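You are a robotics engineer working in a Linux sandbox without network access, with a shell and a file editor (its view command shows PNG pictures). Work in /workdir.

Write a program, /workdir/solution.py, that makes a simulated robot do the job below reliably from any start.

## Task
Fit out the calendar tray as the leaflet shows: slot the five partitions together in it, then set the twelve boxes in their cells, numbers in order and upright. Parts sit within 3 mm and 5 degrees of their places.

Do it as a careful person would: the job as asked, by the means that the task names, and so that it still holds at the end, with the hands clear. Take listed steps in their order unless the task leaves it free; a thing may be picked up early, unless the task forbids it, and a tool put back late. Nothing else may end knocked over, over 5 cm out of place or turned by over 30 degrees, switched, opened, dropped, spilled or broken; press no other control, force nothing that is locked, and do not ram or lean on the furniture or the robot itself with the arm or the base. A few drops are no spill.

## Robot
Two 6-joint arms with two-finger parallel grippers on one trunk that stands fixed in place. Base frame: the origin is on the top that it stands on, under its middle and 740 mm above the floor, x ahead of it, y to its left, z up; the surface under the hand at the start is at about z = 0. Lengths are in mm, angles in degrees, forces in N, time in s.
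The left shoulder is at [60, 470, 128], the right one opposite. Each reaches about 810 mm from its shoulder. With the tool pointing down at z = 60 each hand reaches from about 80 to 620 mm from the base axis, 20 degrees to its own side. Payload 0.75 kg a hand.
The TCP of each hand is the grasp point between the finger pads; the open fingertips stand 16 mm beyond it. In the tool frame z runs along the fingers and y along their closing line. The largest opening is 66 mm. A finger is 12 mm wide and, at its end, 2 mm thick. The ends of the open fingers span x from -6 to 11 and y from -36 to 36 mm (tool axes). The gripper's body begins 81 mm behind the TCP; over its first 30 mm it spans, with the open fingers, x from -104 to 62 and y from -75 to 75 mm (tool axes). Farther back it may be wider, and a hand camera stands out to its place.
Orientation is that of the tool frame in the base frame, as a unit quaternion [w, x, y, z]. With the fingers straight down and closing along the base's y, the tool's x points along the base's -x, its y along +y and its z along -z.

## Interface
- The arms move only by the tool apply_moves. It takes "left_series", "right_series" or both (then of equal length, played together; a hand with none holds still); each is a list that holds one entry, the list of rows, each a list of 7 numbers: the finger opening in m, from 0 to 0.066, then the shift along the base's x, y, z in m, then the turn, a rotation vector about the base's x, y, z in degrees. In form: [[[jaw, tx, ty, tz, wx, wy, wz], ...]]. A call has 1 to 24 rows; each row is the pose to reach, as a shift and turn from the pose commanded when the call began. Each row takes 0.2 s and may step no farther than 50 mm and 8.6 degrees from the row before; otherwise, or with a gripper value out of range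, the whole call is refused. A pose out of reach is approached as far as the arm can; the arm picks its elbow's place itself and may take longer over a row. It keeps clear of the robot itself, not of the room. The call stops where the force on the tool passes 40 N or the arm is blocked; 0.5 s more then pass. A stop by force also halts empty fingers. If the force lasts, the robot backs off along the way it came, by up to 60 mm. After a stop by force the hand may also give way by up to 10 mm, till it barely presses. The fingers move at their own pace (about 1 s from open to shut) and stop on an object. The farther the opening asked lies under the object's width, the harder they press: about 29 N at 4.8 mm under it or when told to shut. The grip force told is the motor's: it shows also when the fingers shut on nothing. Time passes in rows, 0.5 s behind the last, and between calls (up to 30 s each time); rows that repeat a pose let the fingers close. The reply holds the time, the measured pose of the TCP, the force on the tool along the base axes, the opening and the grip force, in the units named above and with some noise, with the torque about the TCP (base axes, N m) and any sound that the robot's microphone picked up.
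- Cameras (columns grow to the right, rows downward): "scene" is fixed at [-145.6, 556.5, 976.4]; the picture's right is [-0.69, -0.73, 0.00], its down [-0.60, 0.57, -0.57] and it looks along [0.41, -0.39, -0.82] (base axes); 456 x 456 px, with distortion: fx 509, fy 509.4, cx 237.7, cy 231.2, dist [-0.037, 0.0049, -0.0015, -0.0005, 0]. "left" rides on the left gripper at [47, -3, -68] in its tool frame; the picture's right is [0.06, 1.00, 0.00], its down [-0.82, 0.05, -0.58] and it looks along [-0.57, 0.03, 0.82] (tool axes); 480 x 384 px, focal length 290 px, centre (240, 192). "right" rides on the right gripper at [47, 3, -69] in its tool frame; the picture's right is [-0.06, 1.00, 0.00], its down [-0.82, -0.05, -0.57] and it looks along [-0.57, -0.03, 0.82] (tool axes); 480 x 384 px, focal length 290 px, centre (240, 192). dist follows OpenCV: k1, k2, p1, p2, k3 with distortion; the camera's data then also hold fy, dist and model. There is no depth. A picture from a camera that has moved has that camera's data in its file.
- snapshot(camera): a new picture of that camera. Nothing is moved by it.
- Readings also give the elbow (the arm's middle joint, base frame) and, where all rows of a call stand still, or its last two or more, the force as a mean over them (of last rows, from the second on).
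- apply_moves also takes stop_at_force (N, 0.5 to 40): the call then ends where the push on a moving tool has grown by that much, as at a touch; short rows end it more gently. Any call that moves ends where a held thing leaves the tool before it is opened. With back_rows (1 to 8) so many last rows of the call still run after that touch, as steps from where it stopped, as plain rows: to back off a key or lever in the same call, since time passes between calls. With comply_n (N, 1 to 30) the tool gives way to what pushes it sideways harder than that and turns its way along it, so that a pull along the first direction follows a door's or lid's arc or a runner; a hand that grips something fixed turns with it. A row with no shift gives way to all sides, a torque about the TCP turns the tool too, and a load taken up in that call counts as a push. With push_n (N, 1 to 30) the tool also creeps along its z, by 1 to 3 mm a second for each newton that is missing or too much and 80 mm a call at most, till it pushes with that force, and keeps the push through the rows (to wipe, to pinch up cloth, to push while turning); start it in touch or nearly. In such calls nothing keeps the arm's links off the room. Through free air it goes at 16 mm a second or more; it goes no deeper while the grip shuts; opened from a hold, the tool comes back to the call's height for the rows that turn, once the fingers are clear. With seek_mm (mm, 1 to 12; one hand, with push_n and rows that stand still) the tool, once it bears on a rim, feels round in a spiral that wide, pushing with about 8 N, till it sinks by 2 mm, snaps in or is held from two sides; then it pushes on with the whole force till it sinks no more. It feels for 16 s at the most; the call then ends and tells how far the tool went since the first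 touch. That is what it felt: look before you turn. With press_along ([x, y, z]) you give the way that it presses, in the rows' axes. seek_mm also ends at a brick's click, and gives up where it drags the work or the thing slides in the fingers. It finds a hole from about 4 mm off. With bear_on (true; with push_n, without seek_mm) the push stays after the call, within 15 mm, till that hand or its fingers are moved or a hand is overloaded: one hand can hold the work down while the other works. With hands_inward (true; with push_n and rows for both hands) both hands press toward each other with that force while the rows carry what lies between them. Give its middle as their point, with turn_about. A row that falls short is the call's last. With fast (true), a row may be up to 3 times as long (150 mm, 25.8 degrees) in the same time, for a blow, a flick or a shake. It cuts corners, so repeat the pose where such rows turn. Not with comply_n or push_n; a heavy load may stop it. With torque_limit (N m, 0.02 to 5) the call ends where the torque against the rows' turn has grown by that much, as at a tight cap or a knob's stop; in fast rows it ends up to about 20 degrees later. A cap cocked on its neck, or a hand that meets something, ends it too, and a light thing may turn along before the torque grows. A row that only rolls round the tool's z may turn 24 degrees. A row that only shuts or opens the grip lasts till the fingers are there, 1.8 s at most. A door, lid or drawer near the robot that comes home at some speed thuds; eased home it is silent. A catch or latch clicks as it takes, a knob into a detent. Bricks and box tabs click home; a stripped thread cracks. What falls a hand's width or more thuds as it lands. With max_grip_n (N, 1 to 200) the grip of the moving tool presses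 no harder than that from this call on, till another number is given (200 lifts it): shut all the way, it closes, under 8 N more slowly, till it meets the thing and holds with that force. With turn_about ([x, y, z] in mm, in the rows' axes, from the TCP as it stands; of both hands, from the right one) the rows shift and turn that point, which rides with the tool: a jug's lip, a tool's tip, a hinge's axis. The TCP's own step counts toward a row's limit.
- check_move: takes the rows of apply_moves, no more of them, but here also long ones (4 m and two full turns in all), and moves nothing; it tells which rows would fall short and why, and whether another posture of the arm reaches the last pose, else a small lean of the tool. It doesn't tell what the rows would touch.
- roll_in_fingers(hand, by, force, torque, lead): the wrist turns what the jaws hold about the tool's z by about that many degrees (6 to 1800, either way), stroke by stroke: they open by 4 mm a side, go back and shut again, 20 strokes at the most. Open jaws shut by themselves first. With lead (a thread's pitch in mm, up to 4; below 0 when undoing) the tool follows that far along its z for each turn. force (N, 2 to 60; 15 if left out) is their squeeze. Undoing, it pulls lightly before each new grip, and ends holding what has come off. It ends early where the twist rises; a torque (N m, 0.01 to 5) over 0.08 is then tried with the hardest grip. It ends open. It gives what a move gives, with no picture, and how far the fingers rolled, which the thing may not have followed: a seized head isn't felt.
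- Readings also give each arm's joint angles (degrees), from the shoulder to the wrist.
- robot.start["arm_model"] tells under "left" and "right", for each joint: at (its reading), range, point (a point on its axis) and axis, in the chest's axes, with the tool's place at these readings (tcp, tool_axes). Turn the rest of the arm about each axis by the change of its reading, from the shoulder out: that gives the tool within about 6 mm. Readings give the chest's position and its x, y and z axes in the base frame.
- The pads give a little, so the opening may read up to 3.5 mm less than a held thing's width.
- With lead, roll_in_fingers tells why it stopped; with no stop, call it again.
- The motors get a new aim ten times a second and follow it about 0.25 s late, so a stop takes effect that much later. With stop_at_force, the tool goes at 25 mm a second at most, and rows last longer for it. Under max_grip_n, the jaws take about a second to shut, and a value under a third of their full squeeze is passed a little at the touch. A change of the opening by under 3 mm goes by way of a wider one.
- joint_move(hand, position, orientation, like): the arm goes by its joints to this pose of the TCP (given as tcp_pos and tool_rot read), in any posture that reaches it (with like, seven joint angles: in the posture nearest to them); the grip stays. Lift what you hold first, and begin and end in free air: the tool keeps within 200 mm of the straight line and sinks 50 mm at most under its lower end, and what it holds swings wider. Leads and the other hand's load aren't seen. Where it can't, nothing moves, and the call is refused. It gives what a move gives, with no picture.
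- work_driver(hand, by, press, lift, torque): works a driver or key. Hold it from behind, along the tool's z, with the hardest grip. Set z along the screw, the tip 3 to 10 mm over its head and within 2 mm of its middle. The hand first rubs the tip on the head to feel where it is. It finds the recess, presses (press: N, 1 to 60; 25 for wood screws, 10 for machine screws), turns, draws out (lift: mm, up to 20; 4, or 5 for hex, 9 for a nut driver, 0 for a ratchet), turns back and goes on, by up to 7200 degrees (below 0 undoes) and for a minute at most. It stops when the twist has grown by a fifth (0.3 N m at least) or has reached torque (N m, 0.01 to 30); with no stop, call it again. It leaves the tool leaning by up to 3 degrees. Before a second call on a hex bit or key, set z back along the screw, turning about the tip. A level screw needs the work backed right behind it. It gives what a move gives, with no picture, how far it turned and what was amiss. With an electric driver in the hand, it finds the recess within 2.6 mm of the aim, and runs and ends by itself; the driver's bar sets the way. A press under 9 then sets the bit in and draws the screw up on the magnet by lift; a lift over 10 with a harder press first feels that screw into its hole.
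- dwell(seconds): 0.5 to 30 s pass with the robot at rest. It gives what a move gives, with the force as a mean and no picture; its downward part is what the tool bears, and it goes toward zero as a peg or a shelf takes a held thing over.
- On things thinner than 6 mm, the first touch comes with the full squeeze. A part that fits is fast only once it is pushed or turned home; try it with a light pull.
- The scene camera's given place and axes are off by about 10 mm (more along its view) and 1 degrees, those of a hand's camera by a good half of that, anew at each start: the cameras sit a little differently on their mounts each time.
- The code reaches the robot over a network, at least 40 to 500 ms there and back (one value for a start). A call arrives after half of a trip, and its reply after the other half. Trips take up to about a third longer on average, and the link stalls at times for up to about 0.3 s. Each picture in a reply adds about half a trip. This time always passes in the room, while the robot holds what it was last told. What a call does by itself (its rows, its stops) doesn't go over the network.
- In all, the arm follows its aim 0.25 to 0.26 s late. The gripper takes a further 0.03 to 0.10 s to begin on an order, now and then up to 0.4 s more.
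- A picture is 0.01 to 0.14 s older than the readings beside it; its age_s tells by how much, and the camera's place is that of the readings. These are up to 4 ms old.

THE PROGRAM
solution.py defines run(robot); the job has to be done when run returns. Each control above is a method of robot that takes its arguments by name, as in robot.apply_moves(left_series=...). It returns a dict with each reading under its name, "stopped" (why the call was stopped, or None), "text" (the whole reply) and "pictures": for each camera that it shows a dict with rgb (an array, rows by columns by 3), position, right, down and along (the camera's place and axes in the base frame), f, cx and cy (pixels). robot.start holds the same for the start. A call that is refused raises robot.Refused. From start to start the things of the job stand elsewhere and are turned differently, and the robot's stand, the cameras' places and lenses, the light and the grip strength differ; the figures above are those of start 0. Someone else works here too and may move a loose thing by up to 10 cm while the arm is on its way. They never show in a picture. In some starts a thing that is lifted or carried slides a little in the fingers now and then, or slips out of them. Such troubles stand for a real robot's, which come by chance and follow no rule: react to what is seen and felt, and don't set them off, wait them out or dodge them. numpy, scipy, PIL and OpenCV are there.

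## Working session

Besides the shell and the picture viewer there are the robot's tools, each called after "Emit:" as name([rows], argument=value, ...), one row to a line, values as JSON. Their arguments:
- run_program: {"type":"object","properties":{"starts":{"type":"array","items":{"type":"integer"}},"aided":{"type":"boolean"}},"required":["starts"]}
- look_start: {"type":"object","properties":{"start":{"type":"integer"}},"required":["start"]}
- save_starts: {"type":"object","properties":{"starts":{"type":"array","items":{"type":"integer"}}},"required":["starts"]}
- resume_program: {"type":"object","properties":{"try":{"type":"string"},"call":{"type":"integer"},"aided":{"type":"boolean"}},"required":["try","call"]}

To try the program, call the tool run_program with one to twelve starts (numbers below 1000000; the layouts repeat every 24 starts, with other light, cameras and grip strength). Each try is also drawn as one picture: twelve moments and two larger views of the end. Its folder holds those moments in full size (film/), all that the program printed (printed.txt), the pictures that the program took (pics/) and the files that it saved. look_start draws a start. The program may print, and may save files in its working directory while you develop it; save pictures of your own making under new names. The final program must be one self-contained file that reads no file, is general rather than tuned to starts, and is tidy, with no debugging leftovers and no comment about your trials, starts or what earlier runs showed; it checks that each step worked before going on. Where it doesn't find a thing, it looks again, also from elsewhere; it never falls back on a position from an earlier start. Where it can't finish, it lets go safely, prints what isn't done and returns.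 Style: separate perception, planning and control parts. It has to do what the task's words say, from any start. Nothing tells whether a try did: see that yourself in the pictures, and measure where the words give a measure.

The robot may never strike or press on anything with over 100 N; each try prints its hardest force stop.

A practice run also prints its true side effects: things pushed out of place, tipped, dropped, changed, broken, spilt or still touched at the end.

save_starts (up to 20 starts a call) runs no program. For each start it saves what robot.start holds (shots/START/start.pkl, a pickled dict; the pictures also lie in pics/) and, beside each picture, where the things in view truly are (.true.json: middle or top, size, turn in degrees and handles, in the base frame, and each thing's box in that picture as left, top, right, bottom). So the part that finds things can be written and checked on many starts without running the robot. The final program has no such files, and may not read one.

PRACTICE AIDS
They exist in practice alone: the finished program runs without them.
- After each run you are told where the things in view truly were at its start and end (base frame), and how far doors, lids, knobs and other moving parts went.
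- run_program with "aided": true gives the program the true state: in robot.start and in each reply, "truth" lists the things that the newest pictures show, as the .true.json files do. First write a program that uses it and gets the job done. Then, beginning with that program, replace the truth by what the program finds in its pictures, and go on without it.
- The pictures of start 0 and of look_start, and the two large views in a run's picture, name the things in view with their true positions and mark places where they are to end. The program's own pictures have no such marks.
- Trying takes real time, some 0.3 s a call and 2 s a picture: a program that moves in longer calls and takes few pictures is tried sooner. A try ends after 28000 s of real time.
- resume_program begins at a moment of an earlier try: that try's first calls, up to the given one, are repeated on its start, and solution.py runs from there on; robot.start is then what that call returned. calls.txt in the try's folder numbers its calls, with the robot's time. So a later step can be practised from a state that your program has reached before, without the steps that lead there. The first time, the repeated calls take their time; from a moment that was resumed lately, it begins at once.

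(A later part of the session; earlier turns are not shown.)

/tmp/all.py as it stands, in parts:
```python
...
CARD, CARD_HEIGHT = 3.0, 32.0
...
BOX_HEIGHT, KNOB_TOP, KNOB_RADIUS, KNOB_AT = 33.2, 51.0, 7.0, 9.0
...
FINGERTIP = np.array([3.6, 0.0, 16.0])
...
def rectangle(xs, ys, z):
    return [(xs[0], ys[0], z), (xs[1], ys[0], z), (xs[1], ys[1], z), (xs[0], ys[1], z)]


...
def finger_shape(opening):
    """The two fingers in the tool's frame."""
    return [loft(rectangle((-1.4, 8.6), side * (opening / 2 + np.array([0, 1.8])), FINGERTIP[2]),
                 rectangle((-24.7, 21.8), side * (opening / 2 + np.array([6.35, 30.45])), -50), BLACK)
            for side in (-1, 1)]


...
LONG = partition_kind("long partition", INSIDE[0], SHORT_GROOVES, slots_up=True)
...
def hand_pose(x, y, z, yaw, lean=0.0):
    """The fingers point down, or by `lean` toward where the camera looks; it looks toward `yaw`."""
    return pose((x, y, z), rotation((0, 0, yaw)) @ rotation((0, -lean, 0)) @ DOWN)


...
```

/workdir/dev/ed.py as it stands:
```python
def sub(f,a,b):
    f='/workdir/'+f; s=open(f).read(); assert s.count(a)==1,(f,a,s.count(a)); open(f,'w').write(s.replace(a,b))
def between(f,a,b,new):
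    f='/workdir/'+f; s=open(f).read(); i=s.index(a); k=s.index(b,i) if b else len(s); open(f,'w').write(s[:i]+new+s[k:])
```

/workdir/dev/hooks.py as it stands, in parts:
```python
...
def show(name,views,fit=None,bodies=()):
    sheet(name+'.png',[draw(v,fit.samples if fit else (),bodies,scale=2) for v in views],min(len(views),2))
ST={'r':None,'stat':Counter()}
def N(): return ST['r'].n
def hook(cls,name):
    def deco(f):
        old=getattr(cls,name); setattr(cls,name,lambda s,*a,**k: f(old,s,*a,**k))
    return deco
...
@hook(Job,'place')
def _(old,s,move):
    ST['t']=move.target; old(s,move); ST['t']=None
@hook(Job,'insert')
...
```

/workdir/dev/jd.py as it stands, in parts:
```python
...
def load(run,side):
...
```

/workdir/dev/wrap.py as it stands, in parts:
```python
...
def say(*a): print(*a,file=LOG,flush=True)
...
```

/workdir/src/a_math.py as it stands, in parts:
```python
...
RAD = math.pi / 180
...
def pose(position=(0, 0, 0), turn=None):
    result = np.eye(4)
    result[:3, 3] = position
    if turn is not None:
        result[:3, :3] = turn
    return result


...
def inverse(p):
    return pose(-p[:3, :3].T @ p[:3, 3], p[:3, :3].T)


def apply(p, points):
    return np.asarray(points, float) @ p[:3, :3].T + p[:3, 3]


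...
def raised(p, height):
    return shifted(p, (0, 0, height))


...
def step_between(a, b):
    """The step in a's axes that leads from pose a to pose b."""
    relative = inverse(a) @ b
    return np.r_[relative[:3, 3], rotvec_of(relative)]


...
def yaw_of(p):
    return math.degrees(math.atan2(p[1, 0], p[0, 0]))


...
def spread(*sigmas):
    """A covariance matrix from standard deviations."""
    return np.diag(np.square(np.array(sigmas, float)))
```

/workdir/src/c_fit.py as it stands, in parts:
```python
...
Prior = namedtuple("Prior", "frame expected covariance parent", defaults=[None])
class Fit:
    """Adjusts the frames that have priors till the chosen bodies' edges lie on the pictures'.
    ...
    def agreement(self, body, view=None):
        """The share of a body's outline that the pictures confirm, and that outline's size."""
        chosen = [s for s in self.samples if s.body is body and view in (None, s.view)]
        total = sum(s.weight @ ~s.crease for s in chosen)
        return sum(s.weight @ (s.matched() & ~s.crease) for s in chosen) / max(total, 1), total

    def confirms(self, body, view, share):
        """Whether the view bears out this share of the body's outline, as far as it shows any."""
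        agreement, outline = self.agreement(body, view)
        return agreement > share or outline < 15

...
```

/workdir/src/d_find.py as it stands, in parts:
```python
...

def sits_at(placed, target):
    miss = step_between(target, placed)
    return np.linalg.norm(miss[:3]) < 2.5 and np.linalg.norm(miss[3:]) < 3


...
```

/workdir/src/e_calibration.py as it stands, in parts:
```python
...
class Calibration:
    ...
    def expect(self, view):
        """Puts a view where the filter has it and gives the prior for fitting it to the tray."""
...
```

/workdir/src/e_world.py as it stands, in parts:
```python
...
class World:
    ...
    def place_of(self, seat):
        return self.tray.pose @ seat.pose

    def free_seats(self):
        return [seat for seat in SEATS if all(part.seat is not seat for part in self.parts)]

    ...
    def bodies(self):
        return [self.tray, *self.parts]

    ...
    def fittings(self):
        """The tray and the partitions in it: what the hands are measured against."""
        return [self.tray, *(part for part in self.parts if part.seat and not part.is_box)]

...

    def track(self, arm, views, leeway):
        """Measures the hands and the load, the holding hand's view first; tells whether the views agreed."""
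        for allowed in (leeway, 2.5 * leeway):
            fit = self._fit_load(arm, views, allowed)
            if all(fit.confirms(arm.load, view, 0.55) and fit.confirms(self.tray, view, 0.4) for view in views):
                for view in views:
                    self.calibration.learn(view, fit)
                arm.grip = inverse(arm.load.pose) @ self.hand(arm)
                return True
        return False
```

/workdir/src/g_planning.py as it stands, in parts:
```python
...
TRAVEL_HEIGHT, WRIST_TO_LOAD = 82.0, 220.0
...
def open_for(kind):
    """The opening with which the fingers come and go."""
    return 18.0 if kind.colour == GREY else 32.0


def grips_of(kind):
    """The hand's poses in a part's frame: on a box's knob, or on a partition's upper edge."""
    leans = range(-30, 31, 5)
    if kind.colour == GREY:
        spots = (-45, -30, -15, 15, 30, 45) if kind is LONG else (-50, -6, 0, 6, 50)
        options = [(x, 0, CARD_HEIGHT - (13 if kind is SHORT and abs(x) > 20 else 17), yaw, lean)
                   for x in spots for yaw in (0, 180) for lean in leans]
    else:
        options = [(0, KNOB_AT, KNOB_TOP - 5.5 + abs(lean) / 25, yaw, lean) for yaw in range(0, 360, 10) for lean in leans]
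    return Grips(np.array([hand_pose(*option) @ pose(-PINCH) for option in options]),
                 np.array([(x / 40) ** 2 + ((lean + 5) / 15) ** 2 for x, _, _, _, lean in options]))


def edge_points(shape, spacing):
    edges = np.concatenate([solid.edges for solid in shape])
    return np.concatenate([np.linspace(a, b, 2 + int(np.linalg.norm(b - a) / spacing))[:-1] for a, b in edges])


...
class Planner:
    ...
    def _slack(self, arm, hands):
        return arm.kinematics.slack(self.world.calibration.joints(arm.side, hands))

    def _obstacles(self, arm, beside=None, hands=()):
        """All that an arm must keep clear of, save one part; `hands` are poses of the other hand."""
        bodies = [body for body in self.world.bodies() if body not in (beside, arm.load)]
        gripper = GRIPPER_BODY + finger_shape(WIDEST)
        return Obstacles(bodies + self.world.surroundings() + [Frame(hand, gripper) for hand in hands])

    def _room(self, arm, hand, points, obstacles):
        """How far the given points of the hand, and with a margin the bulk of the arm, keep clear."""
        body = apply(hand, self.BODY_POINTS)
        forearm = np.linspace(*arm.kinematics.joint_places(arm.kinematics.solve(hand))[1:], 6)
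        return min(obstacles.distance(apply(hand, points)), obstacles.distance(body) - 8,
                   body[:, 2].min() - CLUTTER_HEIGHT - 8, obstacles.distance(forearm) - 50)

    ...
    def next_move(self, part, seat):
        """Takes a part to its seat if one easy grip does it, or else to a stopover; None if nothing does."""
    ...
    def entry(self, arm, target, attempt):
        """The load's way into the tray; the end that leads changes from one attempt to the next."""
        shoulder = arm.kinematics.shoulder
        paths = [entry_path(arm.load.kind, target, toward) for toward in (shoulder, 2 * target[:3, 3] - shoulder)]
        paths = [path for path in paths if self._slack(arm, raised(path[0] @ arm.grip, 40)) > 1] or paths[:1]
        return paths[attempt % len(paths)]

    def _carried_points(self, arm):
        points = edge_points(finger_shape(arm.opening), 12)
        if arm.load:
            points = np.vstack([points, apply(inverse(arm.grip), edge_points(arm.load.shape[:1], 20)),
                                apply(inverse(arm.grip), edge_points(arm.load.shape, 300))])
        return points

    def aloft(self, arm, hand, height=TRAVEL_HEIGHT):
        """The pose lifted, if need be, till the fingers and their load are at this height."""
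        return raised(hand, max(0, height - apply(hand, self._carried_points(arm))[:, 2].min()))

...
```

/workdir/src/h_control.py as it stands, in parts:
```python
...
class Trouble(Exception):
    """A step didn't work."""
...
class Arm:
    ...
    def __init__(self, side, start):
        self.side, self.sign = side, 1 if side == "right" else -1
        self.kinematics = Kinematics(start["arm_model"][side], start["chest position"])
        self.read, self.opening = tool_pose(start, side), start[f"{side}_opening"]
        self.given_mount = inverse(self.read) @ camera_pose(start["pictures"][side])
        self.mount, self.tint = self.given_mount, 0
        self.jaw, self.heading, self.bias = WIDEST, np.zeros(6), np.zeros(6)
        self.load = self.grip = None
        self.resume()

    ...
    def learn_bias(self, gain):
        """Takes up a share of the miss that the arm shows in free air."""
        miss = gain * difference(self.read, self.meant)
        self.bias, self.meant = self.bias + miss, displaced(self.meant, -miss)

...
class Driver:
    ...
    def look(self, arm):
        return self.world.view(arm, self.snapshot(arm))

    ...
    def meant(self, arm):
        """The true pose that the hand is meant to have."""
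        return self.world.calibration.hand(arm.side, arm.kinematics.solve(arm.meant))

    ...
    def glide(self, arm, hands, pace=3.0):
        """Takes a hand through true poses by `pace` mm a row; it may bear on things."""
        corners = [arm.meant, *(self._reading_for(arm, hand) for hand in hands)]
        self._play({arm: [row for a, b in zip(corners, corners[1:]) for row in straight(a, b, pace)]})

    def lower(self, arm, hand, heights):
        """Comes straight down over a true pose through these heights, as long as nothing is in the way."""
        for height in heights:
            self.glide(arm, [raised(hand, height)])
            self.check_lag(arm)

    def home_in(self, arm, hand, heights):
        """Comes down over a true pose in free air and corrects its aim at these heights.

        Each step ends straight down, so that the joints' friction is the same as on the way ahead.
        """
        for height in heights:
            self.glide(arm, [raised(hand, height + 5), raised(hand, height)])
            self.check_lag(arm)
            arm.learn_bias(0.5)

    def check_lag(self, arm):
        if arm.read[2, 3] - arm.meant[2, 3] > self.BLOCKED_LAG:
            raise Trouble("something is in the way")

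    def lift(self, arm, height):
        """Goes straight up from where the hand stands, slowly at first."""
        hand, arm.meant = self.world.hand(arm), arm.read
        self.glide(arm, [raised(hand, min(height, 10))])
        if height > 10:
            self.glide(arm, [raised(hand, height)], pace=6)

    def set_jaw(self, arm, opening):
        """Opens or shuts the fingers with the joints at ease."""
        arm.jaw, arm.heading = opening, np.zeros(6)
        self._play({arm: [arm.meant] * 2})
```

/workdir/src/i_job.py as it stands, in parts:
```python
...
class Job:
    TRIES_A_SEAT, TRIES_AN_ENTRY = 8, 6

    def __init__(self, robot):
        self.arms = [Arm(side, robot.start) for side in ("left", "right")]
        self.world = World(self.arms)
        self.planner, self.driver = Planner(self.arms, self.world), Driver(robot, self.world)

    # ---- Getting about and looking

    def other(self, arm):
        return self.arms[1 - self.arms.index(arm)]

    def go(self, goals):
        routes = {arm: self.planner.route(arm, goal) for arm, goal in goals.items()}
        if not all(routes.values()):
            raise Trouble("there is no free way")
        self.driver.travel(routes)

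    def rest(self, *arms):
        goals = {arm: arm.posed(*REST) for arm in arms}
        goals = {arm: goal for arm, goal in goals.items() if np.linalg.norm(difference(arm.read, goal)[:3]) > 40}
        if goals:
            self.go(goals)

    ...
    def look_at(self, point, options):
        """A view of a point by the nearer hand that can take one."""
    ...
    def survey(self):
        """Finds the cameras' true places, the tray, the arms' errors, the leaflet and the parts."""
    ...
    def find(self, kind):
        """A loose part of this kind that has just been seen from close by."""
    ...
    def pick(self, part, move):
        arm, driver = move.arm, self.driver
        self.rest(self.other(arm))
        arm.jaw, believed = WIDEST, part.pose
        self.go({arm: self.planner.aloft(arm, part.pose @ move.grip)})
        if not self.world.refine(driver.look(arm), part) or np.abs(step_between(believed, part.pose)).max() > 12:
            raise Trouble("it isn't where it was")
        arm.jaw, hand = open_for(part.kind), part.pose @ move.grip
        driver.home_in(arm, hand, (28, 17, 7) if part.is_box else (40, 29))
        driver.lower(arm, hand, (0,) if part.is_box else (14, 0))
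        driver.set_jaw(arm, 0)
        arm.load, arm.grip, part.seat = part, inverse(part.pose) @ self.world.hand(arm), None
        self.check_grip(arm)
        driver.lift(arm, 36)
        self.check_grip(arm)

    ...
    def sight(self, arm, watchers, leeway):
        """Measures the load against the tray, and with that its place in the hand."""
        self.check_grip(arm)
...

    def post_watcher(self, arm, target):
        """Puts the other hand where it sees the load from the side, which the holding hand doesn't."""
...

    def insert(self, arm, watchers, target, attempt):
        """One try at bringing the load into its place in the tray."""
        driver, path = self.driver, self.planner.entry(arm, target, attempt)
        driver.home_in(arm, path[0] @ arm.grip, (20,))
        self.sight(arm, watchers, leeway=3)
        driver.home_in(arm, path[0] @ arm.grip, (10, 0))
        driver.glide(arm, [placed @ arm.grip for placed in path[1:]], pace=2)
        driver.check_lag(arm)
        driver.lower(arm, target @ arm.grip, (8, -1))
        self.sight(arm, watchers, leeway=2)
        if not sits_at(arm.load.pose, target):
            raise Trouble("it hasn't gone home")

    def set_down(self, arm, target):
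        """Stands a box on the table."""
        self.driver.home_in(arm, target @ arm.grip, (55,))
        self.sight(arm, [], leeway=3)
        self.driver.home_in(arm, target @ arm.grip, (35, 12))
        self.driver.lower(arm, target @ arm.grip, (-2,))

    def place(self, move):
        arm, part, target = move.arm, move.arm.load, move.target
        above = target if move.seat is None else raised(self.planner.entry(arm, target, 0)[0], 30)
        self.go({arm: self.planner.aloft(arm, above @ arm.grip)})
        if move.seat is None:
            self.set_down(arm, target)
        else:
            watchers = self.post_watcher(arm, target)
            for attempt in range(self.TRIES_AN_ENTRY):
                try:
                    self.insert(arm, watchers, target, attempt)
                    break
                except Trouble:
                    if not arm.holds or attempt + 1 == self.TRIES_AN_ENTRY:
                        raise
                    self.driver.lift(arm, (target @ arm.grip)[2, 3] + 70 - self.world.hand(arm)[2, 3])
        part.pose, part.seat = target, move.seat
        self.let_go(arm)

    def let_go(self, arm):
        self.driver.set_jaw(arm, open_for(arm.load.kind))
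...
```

```bash
cd /workdir; cat > /tmp/p1.py <<'E'
exec(open('dev/ed.py').read())
sub('src/g_planning.py','''        spots = (-45, -30, -15, 15, 30, 45) if kind is LONG else (-50, -6, 0, 6, 50)
''','''        spots = (-45, -30, -15, 0, 15, 30, 45) if kind is LONG else (-50, -6, 0, 6, 50)
''')
sub('src/g_planning.py','''np.array([(x / 40) ** 2 + ((lean + 5) / 15) ** 2 for''','''np.array([abs(x) / 15 + ((lean + 5) / 15) ** 2 for''')
sub('src/g_planning.py','''    def _carried_points(self, arm):''','''    def pressing(self, part, target):
        """The arm, and its pose at the end, that presses a part's highest end home with shut fingers."""
        if part.is_box:
            spot, yaws = (0, KNOB_AT, KNOB_TOP), range(0, 360, 30)
        else:
            spot, yaws = (math.copysign(part.kind.size[0] / 2 - 30, part.pose[2, 0]), 0, CARD_HEIGHT), (90, -90)
        fingers = edge_points(finger_shape(0), 5)
        for lean, yaw, arm in itertools.product((0, -10, 10, -20, 20), yaws, self.arms):
            hand = target @ hand_pose(*spot, yaw, lean) @ pose(-FINGERTIP)
            if (self._slack(arm, np.array([hand, raised(hand, TRAVEL_HEIGHT)])).min() > 5
                    and self._room(arm, raised(hand, 2), fingers, self._obstacles(arm, beside=part)) > 1):
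                return arm, hand
        return None, None

    def _carried_points(self, arm):''')
sub('src/d_find.py','''def sits_at(placed, target):
    miss = step_between(target, placed)
    return np.linalg.norm(miss[:3]) < 2.5 and np.linalg.norm(miss[3:]) < 3
''','''def foot_heights(part, target):
    """How high the corners of a part's foot stand over its place."""
    foot = rectangle(*np.outer(part.kind.size[:2], (-0.5, 0.5)), 0)
    return apply(inverse(target) @ part.pose, foot)[:, 2]


def has_entered(part, target):
    """Whether a part's whole foot is past the edges on which it could catch."""
    return (foot_heights(part, target).max() < CARD_HEIGHT - 5
            and np.linalg.norm(step_between(target, part.pose)[:2]) < 4)


def sits_at(part, target):
    miss = step_between(target, part.pose)
    return (np.linalg.norm(miss[:2]) < 2.8 and abs(miss[5]) < 4
            and foot_heights(part, target).max() < (5 if part.is_box else 4) and miss[2] < 3)
''')
sub('src/e_world.py','''    def track(self, arm, views, leeway):''','''    def _fit_seated(self, part, views, leeway):
        """Fits the hands to the tray and a part to its place there, over which it may stand by `leeway` mm."""
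        priors = [self.calibration.expect(view) for view in views]
        tilts = np.minimum(leeway / (RAD * part.kind.size[1::-1]), 4 if part.is_box else (0.7, 4))
        priors.append(Prior(part, part.pose, spread(1, 1, leeway, *tilts, 2 if part.is_box else 0.3)))
        sights = [(view, body, self.bodies()) for view in views for body in dict.fromkeys((part, *self.fittings()))]
        return Fit(sights, priors).run(min(8 * leeway, 45))

    def measure_seated(self, part, views):
        """Measures a part that has been let go in the tray; tells whether the views showed it there."""
        last = part.pose
        for part.pose, leeway in ((self.place_of(part.seat), 2), (last, 6)):
            fit = self._fit_seated(part, views, leeway)
            if (fit.agreement(part)[0] > 0.65
                    and all(fit.confirms(part, view, 0.55) and fit.confirms(self.tray, view, 0.4) for view in views)):
                return True
        part.pose = last
        return False

    def track(self, arm, views, leeway):''')
between('src/h_control.py','    def lower(self','    def home_in','''    def lower(self, arm, hand, heights):
        """Comes straight down over a true pose through these heights; tells whether the way was free."""
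        for height in heights:
            if self.held_up(arm):
                return False
            self.glide(arm, [raised(hand, height)])
        return not self.held_up(arm)

''')
sub('src/h_control.py','''            self.check_lag(arm)
            arm.learn_bias(0.5)
''','''            if self.held_up(arm):
                raise Trouble("something is in the way")
            arm.learn_bias(0.5)
''')
between('src/h_control.py','    def check_lag','    def lift','''    def held_up(self, arm):
        return arm.read[2, 3] - arm.meant[2, 3] > self.BLOCKED_LAG

''')
sub('src/i_job.py','''        driver.lower(arm, hand, (0,) if part.is_box else (14, 0))
''','''        if not driver.lower(arm, hand, (0,) if part.is_box else (14, 0)):
            raise Trouble("something is in the fingers' way")
''')
sub('src/i_job.py','''        arm.load, arm.grip, part.seat = part, inverse(part.pose) @ self.world.hand(arm), None
''','''        arm.load, arm.grip, arm.source = part, inverse(part.pose) @ self.world.hand(arm), (part.pose, part.seat)
        part.seat = None
''')
sub('src/h_control.py','self.load = self.grip = None','self.load = self.grip = self.source = None')
between('src/i_job.py','    def insert(self',None,'''    def insert(self, arm, watchers, target, attempt):
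        """One try at bringing the load so far into its place in the tray that it can be let go."""
        driver, path = self.driver, self.planner.entry(arm, target, attempt)
        driver.home_in(arm, path[0] @ arm.grip, (20,))
        self.sight(arm, watchers, leeway=3)
        driver.home_in(arm, path[0] @ arm.grip, (10, 0))
        driver.glide(arm, [placed @ arm.grip for placed in path[1:]], pace=2)
        if driver.lower(arm, target @ arm.grip, (10, -1)):
            arm.load.pose = target
        else:
            self.sight(arm, watchers, leeway=3)
            if not has_entered(arm.load, target):
                raise Trouble("it has caught on an edge")

    def press(self, part, target):
        arm, hand = self.planner.pressing(part, target)
        if arm is None:
            raise Trouble("no hand can press it home")
        self.rest(self.other(arm))
        arm.jaw, proud = 0, foot_heights(part, target).max()
        self.go({arm: self.planner.aloft(arm, hand)})
        self.driver.home_in(arm, hand, (proud + 20, proud + 8))
        self.driver.lower(arm, hand, [*np.arange(proud - 6, 0, -8), -3])
        self.driver.lift(arm, 36)

    def seated_view(self, part, turn):
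        """A view of a part in the tray from its side; `turn` picks another one."""
        turns = np.roll((70, -70, 110, -110, 50, -50, 130, -130), -turn)
        return self.look_at(part.middle, [(yaw_of(part.pose) + aside, slope, distance)
                                          for distance in (230, 290) for aside in turns for slope in (50, 60, 40)])

    def settle(self, part, views):
        """Sees that a part which was let go in the tray has gone home, and presses it there if it hasn't."""
        target = self.world.place_of(part.seat)
        for attempt in range(self.TRIES_A_PRESS):
            if self.world.measure_seated(part, views):
                if sits_at(part, target):
                    part.pose = target
                    return
                if has_entered(part, target):
                    self.press(part, target)
            views = [self.seated_view(part, attempt)]
        part.seat = None
        raise Trouble("it hasn't gone home")

    def set_down(self, arm, target):
        """Stands the load on the table or in its rack."""
        self.driver.home_in(arm, target @ arm.grip, (55,))
        self.sight(arm, [], leeway=3)
        self.driver.home_in(arm, target @ arm.grip, (35, 16))
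        self.driver.lower(arm, target @ arm.grip, (6, -2))
        arm.load.pose = target

    def place(self, arm, target, seat):
        part = arm.load
        above = target if seat is None else raised(self.planner.entry(arm, target, 0)[0], 30)
        self.go({arm: self.planner.aloft(arm, above @ arm.grip)})
        if seat is None:
            self.set_down(arm, target)
            self.let_go(arm)
            return
        watchers = self.post_watcher(arm, target)
        for attempt in range(self.TRIES_AN_ENTRY):
            try:
                self.insert(arm, watchers, target, attempt)
                break
            except Trouble:
                if not arm.holds or attempt + 1 == self.TRIES_AN_ENTRY:
                    raise
                self.driver.lift(arm, (target @ arm.grip)[2, 3] + 70 - self.world.hand(arm)[2, 3])
        self.let_go(arm)
        part.seat = seat
        self.settle(part, [self.driver.look(each) for each in (arm, *watchers)])

    def let_go(self, arm):
        arm.meant = arm.read
        self.driver.set_jaw(arm, open_for(arm.load.kind))
        arm.load = None
        self.driver.lift(arm, 36)

    def recover(self):
        """Frees the hands after a trouble: what they still hold goes back where it came from."""
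        for arm in self.arms:
            if arm.holds:
                self.rest(self.other(arm))
                self.place(arm, *arm.source)
            elif arm.load:
                arm.load.pose = arm.source[0]
                self.let_go(arm)

    def fill(self, seat):
        part = self.find(seat.kind)
        while part.seat is not seat:
            move = self.planner.next_move(part, seat)
            if move is None:
                raise Trouble("no hand can take it there")
            self.pick(part, move)
            self.place(move.arm, move.target, move.seat)

    def run(self):
        self.survey()
        self.work()

    def work(self):
        tries = Counter()
        while True:
            seats = [seat for seat in self.world.free_seats() if tries[seat] < self.TRIES_A_SEAT]
            if not seats:
                break
            tries[seats[0]] += 1
            try:
                self.fill(seats[0])
            except Trouble as trouble:
                print(f"{seats[0].kind.name}: {trouble}")
                self.recover()
        self.rest(*self.arms)
''')
sub('src/i_job.py','TRIES_A_SEAT, TRIES_AN_ENTRY = 8, 6','TRIES_A_SEAT, TRIES_AN_ENTRY, TRIES_A_PRESS = 4, 6, 5')
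sub('dev/hooks.py','''def _(old,s,move):
    ST['t']=move.target; old(s,move); ST['t']=None''','''def _(old,s,arm,target,seat):
    ST['t']=target; old(s,arm,target,seat); ST['t']=None
@hook(World,'_fit_seated')
def _(old,s,p,views,leeway):
    f=old(s,p,views,leeway); t=s.place_of(p.seat)
    say(f'  [{N()}] seated',p.kind.name,leeway,np.array([f.agreement(b,v) for v in views for b in (p,s.tray)]).ravel(),'rel',step_between(t,p.pose),'sits',sits_at(p,t))
    if not sits_at(p,t) or f.agreement(p)[0]<.65 or not all(f.confirms(b,v,.55 if b is p else .4) for b in (p,s.tray) for v in views) or ST.get('pics'): show(f'{N()}seated{leeway}',views,f)
    return f
@hook(Job,'press')
def _(old,s,p,t):
    say(f'  [{N()}] PRESS',p.kind.name); ST['stat']['press'+p.kind.name[0]]+=1; old(s,p,t)''')
E
python /tmp/p1.py && dev/mk.sh dev/hooks.py dev/full.py && grep -n "check_lag" src/*.py
```

```text
(no output)
```

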